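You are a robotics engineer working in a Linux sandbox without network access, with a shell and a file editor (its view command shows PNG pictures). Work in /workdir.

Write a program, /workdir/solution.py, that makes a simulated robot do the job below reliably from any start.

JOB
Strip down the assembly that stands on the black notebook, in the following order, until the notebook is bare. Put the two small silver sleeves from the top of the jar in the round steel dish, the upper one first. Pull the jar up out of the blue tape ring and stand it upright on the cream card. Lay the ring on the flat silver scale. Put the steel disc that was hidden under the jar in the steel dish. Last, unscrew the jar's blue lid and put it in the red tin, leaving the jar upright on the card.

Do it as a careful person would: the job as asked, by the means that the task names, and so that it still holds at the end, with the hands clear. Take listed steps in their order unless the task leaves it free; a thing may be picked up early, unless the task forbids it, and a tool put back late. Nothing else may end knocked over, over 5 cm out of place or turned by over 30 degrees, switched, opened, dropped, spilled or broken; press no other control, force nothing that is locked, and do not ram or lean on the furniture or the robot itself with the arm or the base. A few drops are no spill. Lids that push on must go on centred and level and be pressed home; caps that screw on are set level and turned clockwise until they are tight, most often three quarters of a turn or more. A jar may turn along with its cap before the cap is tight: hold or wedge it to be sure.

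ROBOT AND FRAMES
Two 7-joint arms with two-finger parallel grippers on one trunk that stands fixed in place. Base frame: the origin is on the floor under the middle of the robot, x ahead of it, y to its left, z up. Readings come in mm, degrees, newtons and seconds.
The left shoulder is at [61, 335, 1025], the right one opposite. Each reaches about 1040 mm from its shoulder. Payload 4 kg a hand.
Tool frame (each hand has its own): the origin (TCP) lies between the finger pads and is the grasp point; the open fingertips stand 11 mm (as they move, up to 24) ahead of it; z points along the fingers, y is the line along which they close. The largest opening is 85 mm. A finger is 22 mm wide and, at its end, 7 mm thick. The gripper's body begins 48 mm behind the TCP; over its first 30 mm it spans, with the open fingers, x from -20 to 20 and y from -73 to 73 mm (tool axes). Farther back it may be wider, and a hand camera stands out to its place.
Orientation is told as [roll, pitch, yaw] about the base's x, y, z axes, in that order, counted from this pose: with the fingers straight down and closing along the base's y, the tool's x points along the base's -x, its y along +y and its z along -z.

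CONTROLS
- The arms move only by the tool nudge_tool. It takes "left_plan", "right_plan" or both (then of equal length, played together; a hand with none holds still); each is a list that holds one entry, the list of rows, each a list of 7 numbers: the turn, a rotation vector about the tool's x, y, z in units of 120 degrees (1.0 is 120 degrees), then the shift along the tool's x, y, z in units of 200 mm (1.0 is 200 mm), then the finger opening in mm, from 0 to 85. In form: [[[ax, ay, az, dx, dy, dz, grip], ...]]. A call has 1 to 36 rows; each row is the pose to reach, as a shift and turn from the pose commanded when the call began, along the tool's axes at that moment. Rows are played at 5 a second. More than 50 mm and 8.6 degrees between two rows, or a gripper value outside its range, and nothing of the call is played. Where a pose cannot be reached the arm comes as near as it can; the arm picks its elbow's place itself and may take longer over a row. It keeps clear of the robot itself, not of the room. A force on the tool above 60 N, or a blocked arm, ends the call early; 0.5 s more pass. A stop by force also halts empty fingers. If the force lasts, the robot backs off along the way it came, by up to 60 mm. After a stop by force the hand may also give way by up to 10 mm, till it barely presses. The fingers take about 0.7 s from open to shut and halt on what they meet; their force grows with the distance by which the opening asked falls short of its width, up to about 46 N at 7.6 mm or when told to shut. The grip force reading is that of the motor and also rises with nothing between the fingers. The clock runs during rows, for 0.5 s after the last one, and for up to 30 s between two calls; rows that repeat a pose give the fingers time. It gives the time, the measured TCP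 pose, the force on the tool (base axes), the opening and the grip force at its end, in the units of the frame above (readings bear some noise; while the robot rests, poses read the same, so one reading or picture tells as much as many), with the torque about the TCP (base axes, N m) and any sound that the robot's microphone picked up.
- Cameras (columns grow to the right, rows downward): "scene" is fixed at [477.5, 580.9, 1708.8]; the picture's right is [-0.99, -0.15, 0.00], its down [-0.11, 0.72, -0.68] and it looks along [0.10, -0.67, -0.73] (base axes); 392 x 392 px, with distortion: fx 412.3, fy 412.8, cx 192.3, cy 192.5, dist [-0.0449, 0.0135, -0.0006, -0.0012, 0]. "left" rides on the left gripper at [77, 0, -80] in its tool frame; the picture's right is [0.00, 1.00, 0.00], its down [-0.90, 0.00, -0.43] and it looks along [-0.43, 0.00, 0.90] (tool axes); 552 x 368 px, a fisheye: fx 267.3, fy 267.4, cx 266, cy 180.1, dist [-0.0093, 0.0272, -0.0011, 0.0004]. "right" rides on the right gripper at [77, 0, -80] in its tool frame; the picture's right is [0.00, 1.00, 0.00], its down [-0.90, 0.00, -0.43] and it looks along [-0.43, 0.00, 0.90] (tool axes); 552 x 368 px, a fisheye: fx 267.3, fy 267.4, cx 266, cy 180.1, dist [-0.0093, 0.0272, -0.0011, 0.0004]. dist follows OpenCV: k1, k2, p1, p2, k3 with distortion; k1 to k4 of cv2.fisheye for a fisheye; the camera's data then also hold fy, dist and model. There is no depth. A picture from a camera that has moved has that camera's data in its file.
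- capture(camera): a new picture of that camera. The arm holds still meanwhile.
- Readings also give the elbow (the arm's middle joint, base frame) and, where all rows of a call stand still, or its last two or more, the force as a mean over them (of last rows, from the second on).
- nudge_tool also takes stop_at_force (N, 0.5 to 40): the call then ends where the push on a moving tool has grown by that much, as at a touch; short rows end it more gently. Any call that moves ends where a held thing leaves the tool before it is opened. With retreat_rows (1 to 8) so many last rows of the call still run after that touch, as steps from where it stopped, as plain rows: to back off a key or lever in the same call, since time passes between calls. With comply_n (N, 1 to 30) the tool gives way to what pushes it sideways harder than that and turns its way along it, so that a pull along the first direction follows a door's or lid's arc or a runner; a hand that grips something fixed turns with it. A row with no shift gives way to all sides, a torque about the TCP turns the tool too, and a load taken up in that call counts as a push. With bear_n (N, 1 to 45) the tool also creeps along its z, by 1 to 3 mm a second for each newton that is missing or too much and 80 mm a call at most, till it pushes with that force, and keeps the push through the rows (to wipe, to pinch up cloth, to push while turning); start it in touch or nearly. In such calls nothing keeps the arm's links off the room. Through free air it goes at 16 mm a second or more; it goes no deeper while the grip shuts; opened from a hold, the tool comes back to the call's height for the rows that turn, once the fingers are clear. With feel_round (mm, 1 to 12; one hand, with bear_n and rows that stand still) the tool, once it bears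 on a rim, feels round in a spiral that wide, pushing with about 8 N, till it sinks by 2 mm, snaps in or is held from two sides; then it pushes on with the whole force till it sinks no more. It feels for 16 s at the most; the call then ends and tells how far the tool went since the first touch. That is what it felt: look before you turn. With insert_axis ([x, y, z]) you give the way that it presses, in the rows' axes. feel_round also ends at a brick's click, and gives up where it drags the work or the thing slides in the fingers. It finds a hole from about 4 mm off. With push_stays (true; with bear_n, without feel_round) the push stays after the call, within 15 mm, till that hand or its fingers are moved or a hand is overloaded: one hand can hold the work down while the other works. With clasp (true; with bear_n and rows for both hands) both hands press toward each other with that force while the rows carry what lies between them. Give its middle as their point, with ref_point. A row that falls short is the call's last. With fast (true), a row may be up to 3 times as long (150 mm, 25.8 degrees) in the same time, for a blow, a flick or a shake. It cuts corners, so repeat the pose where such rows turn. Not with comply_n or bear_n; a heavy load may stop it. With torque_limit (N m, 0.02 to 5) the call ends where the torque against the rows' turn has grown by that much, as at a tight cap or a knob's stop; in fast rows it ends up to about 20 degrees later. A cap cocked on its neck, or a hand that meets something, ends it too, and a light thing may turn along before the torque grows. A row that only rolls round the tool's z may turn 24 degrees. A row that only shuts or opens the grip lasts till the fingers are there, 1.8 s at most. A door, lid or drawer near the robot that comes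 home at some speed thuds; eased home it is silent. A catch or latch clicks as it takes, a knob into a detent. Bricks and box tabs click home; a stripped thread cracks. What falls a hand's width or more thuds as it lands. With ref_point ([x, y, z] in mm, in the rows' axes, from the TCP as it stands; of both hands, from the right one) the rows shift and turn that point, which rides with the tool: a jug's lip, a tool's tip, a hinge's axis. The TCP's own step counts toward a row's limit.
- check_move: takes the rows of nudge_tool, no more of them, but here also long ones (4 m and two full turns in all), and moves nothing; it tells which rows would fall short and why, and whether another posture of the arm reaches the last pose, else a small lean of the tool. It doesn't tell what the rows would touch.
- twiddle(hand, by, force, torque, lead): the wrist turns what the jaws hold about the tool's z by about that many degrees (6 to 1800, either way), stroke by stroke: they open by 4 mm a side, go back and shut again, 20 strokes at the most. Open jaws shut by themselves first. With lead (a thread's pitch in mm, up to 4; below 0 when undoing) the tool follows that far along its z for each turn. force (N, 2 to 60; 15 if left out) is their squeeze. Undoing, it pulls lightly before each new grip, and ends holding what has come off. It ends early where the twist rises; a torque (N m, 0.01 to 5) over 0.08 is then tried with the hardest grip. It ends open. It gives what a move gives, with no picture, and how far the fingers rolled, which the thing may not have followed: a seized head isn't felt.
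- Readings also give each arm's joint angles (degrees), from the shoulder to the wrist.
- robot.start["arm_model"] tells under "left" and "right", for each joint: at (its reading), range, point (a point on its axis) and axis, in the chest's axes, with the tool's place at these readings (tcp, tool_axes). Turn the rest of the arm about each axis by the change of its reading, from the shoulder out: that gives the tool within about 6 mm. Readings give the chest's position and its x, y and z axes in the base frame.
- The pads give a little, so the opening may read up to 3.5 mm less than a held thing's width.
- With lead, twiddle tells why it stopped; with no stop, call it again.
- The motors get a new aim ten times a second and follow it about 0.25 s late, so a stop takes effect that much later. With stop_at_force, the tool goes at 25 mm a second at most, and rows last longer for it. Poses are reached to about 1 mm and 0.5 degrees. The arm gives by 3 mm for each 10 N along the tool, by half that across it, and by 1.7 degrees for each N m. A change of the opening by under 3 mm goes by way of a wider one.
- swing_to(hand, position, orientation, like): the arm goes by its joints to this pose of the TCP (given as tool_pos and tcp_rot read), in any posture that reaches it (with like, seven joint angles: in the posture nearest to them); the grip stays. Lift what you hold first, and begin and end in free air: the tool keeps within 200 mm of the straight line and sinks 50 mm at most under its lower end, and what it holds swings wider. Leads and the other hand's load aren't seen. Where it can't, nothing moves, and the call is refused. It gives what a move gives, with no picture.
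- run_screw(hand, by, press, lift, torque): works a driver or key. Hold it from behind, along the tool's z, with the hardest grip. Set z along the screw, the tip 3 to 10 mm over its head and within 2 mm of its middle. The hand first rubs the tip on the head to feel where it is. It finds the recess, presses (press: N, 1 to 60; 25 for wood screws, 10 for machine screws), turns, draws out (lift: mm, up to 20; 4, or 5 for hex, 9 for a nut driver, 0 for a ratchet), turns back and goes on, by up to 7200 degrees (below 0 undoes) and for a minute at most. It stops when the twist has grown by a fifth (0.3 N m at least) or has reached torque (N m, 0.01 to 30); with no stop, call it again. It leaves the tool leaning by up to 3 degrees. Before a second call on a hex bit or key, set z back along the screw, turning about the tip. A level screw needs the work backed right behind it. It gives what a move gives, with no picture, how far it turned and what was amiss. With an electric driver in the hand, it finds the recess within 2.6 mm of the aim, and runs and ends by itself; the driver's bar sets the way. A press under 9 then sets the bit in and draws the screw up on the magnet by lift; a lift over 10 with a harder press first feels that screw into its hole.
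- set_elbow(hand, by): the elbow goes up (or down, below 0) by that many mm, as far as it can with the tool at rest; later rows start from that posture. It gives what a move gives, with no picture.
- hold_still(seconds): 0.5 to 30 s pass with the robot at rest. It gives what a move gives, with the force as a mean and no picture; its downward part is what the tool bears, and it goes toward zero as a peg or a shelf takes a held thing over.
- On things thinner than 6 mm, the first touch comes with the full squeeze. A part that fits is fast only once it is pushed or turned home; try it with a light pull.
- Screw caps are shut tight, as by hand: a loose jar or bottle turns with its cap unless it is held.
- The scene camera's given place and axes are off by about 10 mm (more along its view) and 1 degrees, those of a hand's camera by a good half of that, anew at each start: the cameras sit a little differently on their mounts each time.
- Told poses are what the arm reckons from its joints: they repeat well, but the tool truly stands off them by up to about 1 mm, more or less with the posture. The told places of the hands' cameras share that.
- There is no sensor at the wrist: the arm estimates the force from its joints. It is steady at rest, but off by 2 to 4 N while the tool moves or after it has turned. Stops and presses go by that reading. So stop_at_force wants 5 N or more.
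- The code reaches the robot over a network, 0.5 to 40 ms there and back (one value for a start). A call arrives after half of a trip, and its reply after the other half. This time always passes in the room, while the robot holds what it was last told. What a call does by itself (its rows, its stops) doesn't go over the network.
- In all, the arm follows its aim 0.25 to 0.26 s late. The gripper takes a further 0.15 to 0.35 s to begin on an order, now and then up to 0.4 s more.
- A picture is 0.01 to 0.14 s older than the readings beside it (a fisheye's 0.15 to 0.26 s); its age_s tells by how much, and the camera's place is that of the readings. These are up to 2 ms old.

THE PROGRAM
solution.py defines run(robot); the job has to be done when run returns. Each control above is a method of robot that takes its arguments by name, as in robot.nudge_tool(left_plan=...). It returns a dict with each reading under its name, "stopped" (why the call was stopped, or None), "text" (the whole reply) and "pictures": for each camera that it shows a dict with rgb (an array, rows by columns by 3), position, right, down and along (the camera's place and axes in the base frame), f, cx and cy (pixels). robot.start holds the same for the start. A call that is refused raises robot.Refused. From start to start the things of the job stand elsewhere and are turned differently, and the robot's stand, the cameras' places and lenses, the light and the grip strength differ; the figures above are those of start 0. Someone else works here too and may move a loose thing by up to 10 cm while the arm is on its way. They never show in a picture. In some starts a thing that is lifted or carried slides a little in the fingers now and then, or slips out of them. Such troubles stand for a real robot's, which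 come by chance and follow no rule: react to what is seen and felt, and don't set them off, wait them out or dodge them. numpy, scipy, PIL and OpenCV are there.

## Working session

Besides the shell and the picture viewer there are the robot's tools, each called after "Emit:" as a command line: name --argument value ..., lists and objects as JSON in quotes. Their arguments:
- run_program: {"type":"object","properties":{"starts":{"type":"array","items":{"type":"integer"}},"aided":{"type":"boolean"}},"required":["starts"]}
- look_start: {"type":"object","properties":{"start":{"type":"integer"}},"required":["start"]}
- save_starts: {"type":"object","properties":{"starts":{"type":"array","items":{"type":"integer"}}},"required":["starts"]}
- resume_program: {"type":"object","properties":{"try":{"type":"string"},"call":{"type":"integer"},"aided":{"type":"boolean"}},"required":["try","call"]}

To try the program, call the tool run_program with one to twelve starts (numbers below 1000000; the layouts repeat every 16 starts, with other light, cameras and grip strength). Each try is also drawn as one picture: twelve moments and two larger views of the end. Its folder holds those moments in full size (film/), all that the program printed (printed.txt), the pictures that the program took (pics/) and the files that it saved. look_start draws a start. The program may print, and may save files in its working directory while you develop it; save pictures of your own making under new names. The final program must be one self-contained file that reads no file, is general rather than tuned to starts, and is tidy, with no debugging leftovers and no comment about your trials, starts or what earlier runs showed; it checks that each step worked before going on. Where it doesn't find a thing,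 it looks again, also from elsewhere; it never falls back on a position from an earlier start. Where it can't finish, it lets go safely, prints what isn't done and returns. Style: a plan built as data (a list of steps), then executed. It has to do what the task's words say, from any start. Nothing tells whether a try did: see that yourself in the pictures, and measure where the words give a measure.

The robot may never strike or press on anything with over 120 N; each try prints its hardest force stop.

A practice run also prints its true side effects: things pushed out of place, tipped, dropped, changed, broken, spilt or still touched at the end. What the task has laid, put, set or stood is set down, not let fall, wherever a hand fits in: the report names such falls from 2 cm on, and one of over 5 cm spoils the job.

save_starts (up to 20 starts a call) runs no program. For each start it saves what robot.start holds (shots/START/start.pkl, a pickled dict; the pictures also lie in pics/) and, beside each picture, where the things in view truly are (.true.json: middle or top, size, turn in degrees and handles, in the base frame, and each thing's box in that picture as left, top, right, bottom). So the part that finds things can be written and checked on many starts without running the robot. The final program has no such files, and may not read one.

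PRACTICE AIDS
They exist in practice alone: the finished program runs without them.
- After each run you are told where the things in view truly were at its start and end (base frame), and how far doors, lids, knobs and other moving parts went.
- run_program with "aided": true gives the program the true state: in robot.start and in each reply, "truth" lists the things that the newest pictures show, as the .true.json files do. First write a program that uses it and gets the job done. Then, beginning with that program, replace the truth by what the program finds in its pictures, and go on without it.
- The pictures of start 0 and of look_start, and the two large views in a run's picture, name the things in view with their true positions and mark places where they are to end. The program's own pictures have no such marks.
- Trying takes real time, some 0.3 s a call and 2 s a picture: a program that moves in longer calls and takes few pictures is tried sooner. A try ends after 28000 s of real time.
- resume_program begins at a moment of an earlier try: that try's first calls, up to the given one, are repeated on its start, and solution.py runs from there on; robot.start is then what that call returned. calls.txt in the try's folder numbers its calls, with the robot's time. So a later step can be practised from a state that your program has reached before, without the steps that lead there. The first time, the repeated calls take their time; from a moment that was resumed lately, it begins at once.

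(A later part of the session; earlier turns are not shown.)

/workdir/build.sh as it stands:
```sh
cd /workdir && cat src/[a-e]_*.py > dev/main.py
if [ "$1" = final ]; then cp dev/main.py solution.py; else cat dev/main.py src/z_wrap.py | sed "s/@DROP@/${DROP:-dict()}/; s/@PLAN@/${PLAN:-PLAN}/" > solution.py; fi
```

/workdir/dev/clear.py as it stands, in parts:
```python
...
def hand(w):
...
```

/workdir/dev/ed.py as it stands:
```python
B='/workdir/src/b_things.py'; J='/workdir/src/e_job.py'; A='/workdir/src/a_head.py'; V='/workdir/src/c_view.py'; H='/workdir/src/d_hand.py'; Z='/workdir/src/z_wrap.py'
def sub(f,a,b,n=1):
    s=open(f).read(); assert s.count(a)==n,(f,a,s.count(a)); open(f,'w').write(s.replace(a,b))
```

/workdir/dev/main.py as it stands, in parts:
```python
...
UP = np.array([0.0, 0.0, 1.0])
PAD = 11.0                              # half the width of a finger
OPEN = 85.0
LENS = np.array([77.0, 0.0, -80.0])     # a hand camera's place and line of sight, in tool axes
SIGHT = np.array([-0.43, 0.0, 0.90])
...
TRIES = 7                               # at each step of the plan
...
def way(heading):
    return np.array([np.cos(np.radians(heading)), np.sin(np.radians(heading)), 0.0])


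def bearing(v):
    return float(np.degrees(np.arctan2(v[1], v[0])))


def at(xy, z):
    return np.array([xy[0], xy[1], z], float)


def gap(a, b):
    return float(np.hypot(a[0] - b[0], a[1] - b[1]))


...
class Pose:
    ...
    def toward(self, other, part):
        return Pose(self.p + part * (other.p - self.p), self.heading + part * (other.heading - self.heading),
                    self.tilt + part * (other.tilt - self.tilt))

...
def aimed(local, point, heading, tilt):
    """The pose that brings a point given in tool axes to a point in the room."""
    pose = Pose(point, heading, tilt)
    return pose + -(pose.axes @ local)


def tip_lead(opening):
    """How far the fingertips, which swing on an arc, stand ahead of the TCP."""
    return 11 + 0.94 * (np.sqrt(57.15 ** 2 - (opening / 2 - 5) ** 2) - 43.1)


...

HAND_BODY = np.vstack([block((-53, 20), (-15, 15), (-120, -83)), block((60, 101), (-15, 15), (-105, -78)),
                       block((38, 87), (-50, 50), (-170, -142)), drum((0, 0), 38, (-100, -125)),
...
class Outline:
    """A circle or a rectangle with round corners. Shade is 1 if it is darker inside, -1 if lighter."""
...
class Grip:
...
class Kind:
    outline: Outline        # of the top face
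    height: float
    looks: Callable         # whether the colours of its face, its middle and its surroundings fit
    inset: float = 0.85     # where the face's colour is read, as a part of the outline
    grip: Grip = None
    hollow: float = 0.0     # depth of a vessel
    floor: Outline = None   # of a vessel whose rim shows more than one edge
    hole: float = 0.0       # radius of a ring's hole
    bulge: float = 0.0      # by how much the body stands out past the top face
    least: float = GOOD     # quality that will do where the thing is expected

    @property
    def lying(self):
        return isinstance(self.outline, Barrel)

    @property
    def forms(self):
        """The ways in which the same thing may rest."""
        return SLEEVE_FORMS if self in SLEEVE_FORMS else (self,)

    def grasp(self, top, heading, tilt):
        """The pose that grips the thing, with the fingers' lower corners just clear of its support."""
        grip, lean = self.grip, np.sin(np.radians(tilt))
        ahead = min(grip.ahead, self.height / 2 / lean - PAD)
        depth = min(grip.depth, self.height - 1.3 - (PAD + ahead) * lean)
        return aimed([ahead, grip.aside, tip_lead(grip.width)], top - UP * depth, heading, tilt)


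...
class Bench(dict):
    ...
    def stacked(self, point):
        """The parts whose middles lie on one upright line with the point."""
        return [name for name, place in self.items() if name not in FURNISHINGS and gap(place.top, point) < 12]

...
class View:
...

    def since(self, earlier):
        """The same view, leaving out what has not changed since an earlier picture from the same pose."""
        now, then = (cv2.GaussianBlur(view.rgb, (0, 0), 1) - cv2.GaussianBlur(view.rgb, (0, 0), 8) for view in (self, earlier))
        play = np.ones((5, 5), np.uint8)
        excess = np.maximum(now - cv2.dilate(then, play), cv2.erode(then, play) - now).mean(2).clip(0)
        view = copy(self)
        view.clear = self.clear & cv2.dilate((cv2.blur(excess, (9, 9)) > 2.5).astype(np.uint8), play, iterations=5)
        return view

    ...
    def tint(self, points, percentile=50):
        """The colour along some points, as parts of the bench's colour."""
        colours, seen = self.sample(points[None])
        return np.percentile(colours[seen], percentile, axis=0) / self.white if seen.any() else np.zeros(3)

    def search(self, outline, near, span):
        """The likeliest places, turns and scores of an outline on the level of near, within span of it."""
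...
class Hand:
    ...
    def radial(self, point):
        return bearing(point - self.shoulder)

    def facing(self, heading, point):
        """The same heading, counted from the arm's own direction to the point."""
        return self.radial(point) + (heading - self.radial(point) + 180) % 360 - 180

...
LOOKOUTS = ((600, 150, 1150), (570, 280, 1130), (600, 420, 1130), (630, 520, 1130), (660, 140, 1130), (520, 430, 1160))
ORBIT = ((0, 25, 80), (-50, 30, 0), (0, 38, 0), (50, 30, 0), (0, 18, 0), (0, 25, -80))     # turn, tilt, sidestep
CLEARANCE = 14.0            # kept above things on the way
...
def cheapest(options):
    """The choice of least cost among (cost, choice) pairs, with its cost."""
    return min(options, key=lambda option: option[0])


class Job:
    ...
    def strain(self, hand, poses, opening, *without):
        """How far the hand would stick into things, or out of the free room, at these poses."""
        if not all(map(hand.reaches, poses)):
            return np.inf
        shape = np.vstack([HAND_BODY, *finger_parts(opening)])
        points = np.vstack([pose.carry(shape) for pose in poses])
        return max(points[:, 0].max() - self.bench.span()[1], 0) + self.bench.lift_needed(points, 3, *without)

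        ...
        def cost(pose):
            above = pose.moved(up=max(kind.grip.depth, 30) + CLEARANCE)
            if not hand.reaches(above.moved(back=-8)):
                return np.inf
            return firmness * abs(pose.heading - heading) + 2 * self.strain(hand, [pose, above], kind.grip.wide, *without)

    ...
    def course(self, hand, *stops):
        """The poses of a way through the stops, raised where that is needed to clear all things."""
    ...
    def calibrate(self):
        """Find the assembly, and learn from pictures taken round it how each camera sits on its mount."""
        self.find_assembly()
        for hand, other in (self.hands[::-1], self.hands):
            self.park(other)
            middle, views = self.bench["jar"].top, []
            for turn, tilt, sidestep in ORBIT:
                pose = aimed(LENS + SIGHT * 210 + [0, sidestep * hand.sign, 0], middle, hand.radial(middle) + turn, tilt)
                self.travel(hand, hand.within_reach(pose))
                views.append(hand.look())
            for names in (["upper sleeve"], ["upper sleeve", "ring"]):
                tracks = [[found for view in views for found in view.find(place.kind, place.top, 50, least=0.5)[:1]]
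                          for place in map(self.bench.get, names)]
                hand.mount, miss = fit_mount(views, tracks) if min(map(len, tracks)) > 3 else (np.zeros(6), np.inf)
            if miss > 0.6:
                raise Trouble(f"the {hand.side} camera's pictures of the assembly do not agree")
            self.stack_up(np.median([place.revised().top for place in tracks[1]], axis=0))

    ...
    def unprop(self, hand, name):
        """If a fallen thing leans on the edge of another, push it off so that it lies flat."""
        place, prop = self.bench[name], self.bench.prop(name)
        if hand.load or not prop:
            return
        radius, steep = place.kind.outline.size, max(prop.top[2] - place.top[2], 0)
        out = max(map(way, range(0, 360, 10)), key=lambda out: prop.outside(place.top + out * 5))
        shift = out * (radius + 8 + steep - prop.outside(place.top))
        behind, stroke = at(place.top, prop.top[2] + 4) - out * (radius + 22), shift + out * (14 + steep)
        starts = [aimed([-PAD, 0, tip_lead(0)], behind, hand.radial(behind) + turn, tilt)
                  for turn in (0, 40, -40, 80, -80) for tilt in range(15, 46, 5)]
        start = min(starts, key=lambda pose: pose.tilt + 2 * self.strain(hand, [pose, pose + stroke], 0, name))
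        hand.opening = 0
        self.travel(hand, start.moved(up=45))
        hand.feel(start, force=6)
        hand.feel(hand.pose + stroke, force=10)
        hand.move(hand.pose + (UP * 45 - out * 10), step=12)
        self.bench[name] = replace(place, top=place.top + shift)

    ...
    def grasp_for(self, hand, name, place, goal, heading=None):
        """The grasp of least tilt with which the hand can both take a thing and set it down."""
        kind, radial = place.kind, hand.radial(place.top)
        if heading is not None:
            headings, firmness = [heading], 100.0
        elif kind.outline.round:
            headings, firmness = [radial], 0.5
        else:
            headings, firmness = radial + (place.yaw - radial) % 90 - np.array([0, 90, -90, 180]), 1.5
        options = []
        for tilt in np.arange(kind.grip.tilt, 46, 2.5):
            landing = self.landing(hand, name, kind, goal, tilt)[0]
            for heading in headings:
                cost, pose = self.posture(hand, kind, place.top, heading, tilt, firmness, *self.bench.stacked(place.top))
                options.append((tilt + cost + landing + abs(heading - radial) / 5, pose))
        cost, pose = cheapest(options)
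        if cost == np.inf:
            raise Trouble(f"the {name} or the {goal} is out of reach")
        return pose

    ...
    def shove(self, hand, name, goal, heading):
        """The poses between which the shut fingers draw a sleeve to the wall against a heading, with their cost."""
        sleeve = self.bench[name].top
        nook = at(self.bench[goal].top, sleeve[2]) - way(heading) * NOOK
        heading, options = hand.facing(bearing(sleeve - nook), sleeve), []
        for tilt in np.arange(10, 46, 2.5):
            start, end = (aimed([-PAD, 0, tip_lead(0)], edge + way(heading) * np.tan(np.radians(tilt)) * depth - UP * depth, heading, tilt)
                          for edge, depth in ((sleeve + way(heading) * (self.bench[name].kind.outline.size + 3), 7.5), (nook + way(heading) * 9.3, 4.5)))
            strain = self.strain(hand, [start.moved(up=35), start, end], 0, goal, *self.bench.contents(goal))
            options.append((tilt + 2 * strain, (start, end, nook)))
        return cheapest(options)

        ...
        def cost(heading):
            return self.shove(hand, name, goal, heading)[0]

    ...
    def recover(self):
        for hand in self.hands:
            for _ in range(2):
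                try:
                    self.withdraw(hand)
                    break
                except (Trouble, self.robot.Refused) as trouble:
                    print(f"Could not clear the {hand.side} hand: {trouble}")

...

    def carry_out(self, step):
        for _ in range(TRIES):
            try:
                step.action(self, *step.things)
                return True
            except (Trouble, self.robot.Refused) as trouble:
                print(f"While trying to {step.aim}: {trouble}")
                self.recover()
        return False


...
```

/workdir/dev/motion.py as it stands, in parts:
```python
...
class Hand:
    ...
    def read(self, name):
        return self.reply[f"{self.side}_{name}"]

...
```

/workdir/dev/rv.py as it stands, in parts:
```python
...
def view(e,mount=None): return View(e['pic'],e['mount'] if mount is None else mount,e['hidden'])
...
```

```bash
cd /workdir && sh build.sh && awk 'length>120 {print FILENAME":"FNR": "length": "$0}' src/[a-e]_*.py; python3 -m pyflakes dev/main.py 2>&1 | head; python3 -m pycodestyle --max-line-length=120 dev/main.py 2>&1 | head -3; wc dev/main.py
```

```text
src/b_things.py:140: 123: OPEN_JAR = Kind(Outline(50), 88, lambda *_: True, 0.7, Grip(64, 49, OPEN, OPEN, tilt=12, peek=(22, 70), ahead=-3), bulge=7)
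src/b_things.py:149: 124:     "jar": Kind(Outline(54), 91, blue, 0.7, Grip(64, 52, OPEN, OPEN, tilt=12, peek=(22, 70), ahead=-3), bulge=5, least=0.5),
src/c_view.py:38: 127:         now, then = (cv2.GaussianBlur(view.rgb, (0, 0), 1) - cv2.GaussianBlur(view.rgb, (0, 0), 8) for view in (self, earlier))
src/c_view.py:108: 124:             yield from self.search(outline, near + at((2 * np.array(index) + 1 - counts) * span / counts, 0), span / counts)
src/c_view.py:144: 124:         hits = (((across - 3 * along) / (across + 3 * along + self.FAINT ** 2)).max(1).clip(0) * seen).reshape(4, -1).sum(1)
src/c_view.py:163: 122:             if kind.looks(self.tint(place.edge(kind.inset)), self.tint(place.edge(0.18), 15), self.tint(place.edge(1.2))):
src/c_view.py:189: 123:             blur = np.array([0.3 + place.ray @ place.ray / (place.view.origin[2] - place.top[2]) / 600 for place in track])
src/c_view.py:200: 128:         close = sorted((other for other in sightings if gap(other.top, place.top) < tolerance), key=lambda other: other.quality)
src/d_hand.py:51: 125:         dip = np.arcsin(wrist[2] / span) - np.arccos((span ** 2 + self.fore ** 2 - self.upper ** 2) / (2 * span * self.fore))
src/d_hand.py:105: 125:         position, orientation, joints = (self.reply[f"{self.side}_{key}"] for key in ("tool_pos", "tcp_rot", "joint angles"))
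src/e_job.py:38: 122:             return firmness * abs(pose.heading - heading) + 2 * self.strain(hand, [pose, above], kind.grip.wide, *without)
src/e_job.py:40: 126:         return cheapest((cost(pose), pose) for pose in (kind.grasp(top, heading + turn, tilt) for turn in range(-90, 91, 15)))
src/e_job.py:63: 122:         """Go to a pose, or as near above it as is clear. A load goes low, and round tall things rather than over them."""
src/e_job.py:69: 129:             poses = self.course(hand, start, *(start.toward(goal, part) + [detour, 0, 0] for part in (0.2, 0.8) if detour), goal)
src/e_job.py:131: 121:                 pose = aimed(LENS + SIGHT * 210 + [0, sidestep * hand.sign, 0], middle, hand.radial(middle) + turn, tilt)
src/e_job.py:298: 121:                 cost, pose = self.posture(hand, kind, place.top, heading, tilt, firmness, *self.bench.stacked(place.top))
src/e_job.py:402: 139:             start, end = (aimed([-PAD, 0, tip_lead(0)], edge + way(heading) * np.tan(np.radians(tilt)) * depth - UP * depth, heading, tilt)
src/e_job.py:403: 153:                           for edge, depth in ((sleeve + way(heading) * (self.bench[name].kind.outline.size + 3), 7.5), (nook + way(heading) * 9.3, 4.5)))
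python3.13: No module named pyflakes
python3.13: No module named pycodestyle
 1322  7773 65693 dev/main.py
```

```bash
cd /workdir && cp -r src dev/src_024 && python3 - <<'E'
import sys; sys.path.insert(0,'dev')
from ed import *
sub(B,'''OPEN_JAR = Kind(Outline(50), 88, lambda *_: True, 0.7, Grip(64, 49, OPEN, OPEN, tilt=12, peek=(22, 70), ahead=-3), bulge=7)
''','''JAR_GRIP = Grip(64, 52, OPEN, OPEN, tilt=12, peek=(22, 70), ahead=-3)
OPEN_JAR = Kind(Outline(50), 88, lambda *_: True, 0.7, replace(JAR_GRIP, depth=49), bulge=7)
''')
sub(B,'''blue, 0.7, Grip(64, 52, OPEN, OPEN, tilt=12, peek=(22, 70), ahead=-3), bulge=5''','''blue, 0.7, JAR_GRIP, bulge=5''')
sub(V,'''        now, then = (cv2.GaussianBlur(view.rgb, (0, 0), 1) - cv2.GaussianBlur(view.rgb, (0, 0), 8) for view in (self, earlier))
        play = np.ones((5, 5), np.uint8)
''','''        now, then, play = self.detail(), earlier.detail(), np.ones((5, 5), np.uint8)
''')
sub(V,'''    def since(self, earlier):''','''    def detail(self):
        """The picture without its grain and its soft shadows."""
        return cv2.GaussianBlur(self.rgb, (0, 0), 1) - cv2.GaussianBlur(self.rgb, (0, 0), 8)

    def since(self, earlier):''')
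sub(V,'''            yield from self.search(outline, near + at((2 * np.array(index) + 1 - counts) * span / counts, 0), span / counts)
''','''            offset = (2 * np.array(index) + 1 - counts) * span / counts
            yield from self.search(outline, near + at(offset, 0), span / counts)
''')
sub(V,'''        hits = (((across - 3 * along) / (across + 3 * along + self.FAINT ** 2)).max(1).clip(0) * seen).reshape(4, -1).sum(1)
        shown = seen.reshape(4, -1).sum(1)
''','''        sharp = ((across - 3 * along) / (across + 3 * along + self.FAINT ** 2)).max(1).clip(0)
        hits, shown = (sharp * seen).reshape(4, -1).sum(1), seen.reshape(4, -1).sum(1)
''')
sub(V,'''            if kind.looks(self.tint(place.edge(kind.inset)), self.tint(place.edge(0.18), 15), self.tint(place.edge(1.2))):
''','''            face, middle, around = place.edge(kind.inset), place.edge(0.18), place.edge(1.2)
            if kind.looks(self.tint(face), self.tint(middle, 15), self.tint(around)):
''')
sub(V,'''            blur = np.array([0.3 + place.ray @ place.ray / (place.view.origin[2] - place.top[2]) / 600 for place in track])
''','''            heights = np.array([place.view.origin[2] - place.top[2] for place in track])
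            blur = 0.3 + np.array([place.ray @ place.ray for place in track]) / heights / 600
''')
sub(V,'''        close = sorted((other for other in sightings if gap(other.top, place.top) < tolerance), key=lambda other: other.quality)
        return sum({other.view: other.quality for other in close}.values())
''','''        close = [other for other in sightings if gap(other.top, place.top) < tolerance]
        views = {other.view for other in close}
        return sum(max(other.quality for other in close if other.view is view) for view in views)
''')
sub(H,'''        dip = np.arcsin(wrist[2] / span) - np.arccos((span ** 2 + self.fore ** 2 - self.upper ** 2) / (2 * span * self.fore))
''','''        bend = np.arccos((span ** 2 + self.fore ** 2 - self.upper ** 2) / (2 * span * self.fore))
        dip = np.arcsin(wrist[2] / span) - bend
''')
sub(H,'''        position, orientation, joints = (self.reply[f"{self.side}_{key}"] for key in ("tool_pos", "tcp_rot", "joint angles"))
        if np.abs(np.subtract(joints, self.EASY_JOINTS)).max() > 35:
            self.reply = self.robot.swing_to(hand=self.side, position=list(position), orientation=list(orientation),
                                             like=self.EASY_JOINTS)
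''','''        if np.abs(np.subtract(self.reading("joint angles"), self.EASY_JOINTS)).max() > 35:
            self.reply = self.robot.swing_to(hand=self.side, position=list(self.reading("tool_pos")),
                                             orientation=list(self.reading("tcp_rot")), like=self.EASY_JOINTS)
''')
sub(H,'''    @property
    def width(self):
        return self.reply[f"{self.side}_grip_width"]

    def measured(self):
        turn = Rotation.from_euler("xyz", self.reply[f"{self.side}_tcp_rot"], degrees=True).as_matrix()
        return np.array(self.reply[f"{self.side}_tool_pos"], float), turn @ np.diag([-1.0, 1.0, -1.0])
''','''    def reading(self, name):
        return self.reply[f"{self.side}_{name}"]

    @property
    def width(self):
        return self.reading("grip_width")

    def measured(self):
        turn = Rotation.from_euler("xyz", self.reading("tcp_rot"), degrees=True).as_matrix()
        return np.array(self.reading("tool_pos"), float), turn @ np.diag([-1.0, 1.0, -1.0])
''')
sub(J,'''            return firmness * abs(pose.heading - heading) + 2 * self.strain(hand, [pose, above], kind.grip.wide, *without)

        return cheapest((cost(pose), pose) for pose in (kind.grasp(top, heading + turn, tilt) for turn in range(-90, 91, 15)))
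''','''            strain = self.strain(hand, [pose, above], kind.grip.wide, *without)
            return firmness * abs(pose.heading - heading) + 2 * strain

        poses = [kind.grasp(top, heading + turn, tilt) for turn in range(-90, 91, 15)]
        return cheapest((cost(pose), pose) for pose in poses)
''')
sub(J,'''        """Go to a pose, or as near above it as is clear. A load goes low, and round tall things rather than over them."""''',
'''        """Go to a pose, or as near above it as is clear. A load goes low, and round tall things if it can."""''')
sub(J,'''            poses = self.course(hand, start, *(start.toward(goal, part) + [detour, 0, 0] for part in (0.2, 0.8) if detour), goal)
''','''            bends = [start.toward(goal, part) + [detour, 0, 0] for part in (0.2, 0.8) if detour]
            poses = self.course(hand, start, *bends, goal)
''')
sub(J,'''            for turn, tilt, sidestep in ORBIT:
                pose = aimed(LENS + SIGHT * 210 + [0, sidestep * hand.sign, 0], middle, hand.radial(middle) + turn, tilt)
''','''            for turn, tilt, aside in ORBIT:
                pose = aimed(LENS + SIGHT * 210 + [0, aside * hand.sign, 0], middle, hand.radial(middle) + turn, tilt)
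''')
sub(J,"# turn, tilt, sidestep","# turn, tilt, aside")
sub(J,'''        options = []
        for tilt in np.arange(kind.grip.tilt, 46, 2.5):''','''        options, stack = [], self.bench.stacked(place.top)
        for tilt in np.arange(kind.grip.tilt, 46, 2.5):''')
sub(J,"firmness, *self.bench.stacked(place.top))","firmness, *stack)")
sub(J,'''        heading, options = hand.facing(bearing(sleeve - nook), sleeve), []
        for tilt in np.arange(10, 46, 2.5):
            start, end = (aimed([-PAD, 0, tip_lead(0)], edge + way(heading) * np.tan(np.radians(tilt)) * depth - UP * depth, heading, tilt)
                          for edge, depth in ((sleeve + way(heading) * (self.bench[name].kind.outline.size + 3), 7.5), (nook + way(heading) * 9.3, 4.5)))
''','''        heading, options = hand.facing(bearing(sleeve - nook), sleeve), []
        behind, pressed = sleeve + way(heading) * (self.bench[name].kind.outline.size + 3), nook + way(heading) * 9.3
        for tilt in np.arange(10, 46, 2.5):
            down = way(heading) * np.tan(np.radians(tilt)) - UP
            start, end = (aimed(HEEL, point, heading, tilt) for point in (behind + 7.5 * down, pressed + 4.5 * down))
''')
sub(J,"aimed([-PAD, 0, tip_lead(0)], behind, hand.radial(behind) + turn, tilt)","aimed(HEEL, behind, hand.radial(behind) + turn, tilt)")
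sub(A,'''HAND_BODY = np.vstack(''','''HEEL = np.array([-PAD, 0, tip_lead(0)])     # the lower edge of the shut fingertips, which pushes things
HAND_BODY = np.vstack(''')
sub(J,'''                except (Trouble, self.robot.Refused) as trouble:
                    print(f"Could not''','''                except Exception as trouble:
                    print(f"Could not''')
sub(J,'''    def carry_out(self, step):
        for _ in range(TRIES):
            try:
                step.action(self, *step.things)
                return True
            except (Trouble, self.robot.Refused) as trouble:''','''    def carry_out(self, step):
        """Do a step and tell whether it worked. Whatever goes wrong, the hands are cleared before the next try."""
        for _ in range(TRIES):
            try:
                step.action(self, *step.things)
                return True
            except Exception as trouble:''')
E
sh build.sh && awk 'length>120 {print FILENAME":"FNR": "length": "$0}' src/[a-e]_*.py; python3 -c "import solution"; python3 - <<'E'
import ast,re
s=open('/workdir/dev/main.py').read(); t=ast.parse(s)
names=set()
for n in ast.walk(t):
    if isinstance(n,(ast.FunctionDef,ast.ClassDef)): names.add(n.name)
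    if isinstance(n,ast.Assign):
        for x in n.targets:
            for y in ast.walk(x):
                if isinstance(y,ast.Name): names.add(y.id)
                if isinstance(y,ast.Attribute): names.add(y.attr)
    if isinstance(n,ast.AnnAssign): names.add(n.target.id)
    if isinstance(n,(ast.Import,ast.ImportFrom)):
        for a in n.names: names.add(a.asname or a.name)
print([n for n in names if len(re.findall(r'\b'+n+r'\b',s))<2])
E
```

```text
['__add__', 'SLEEVES']
```

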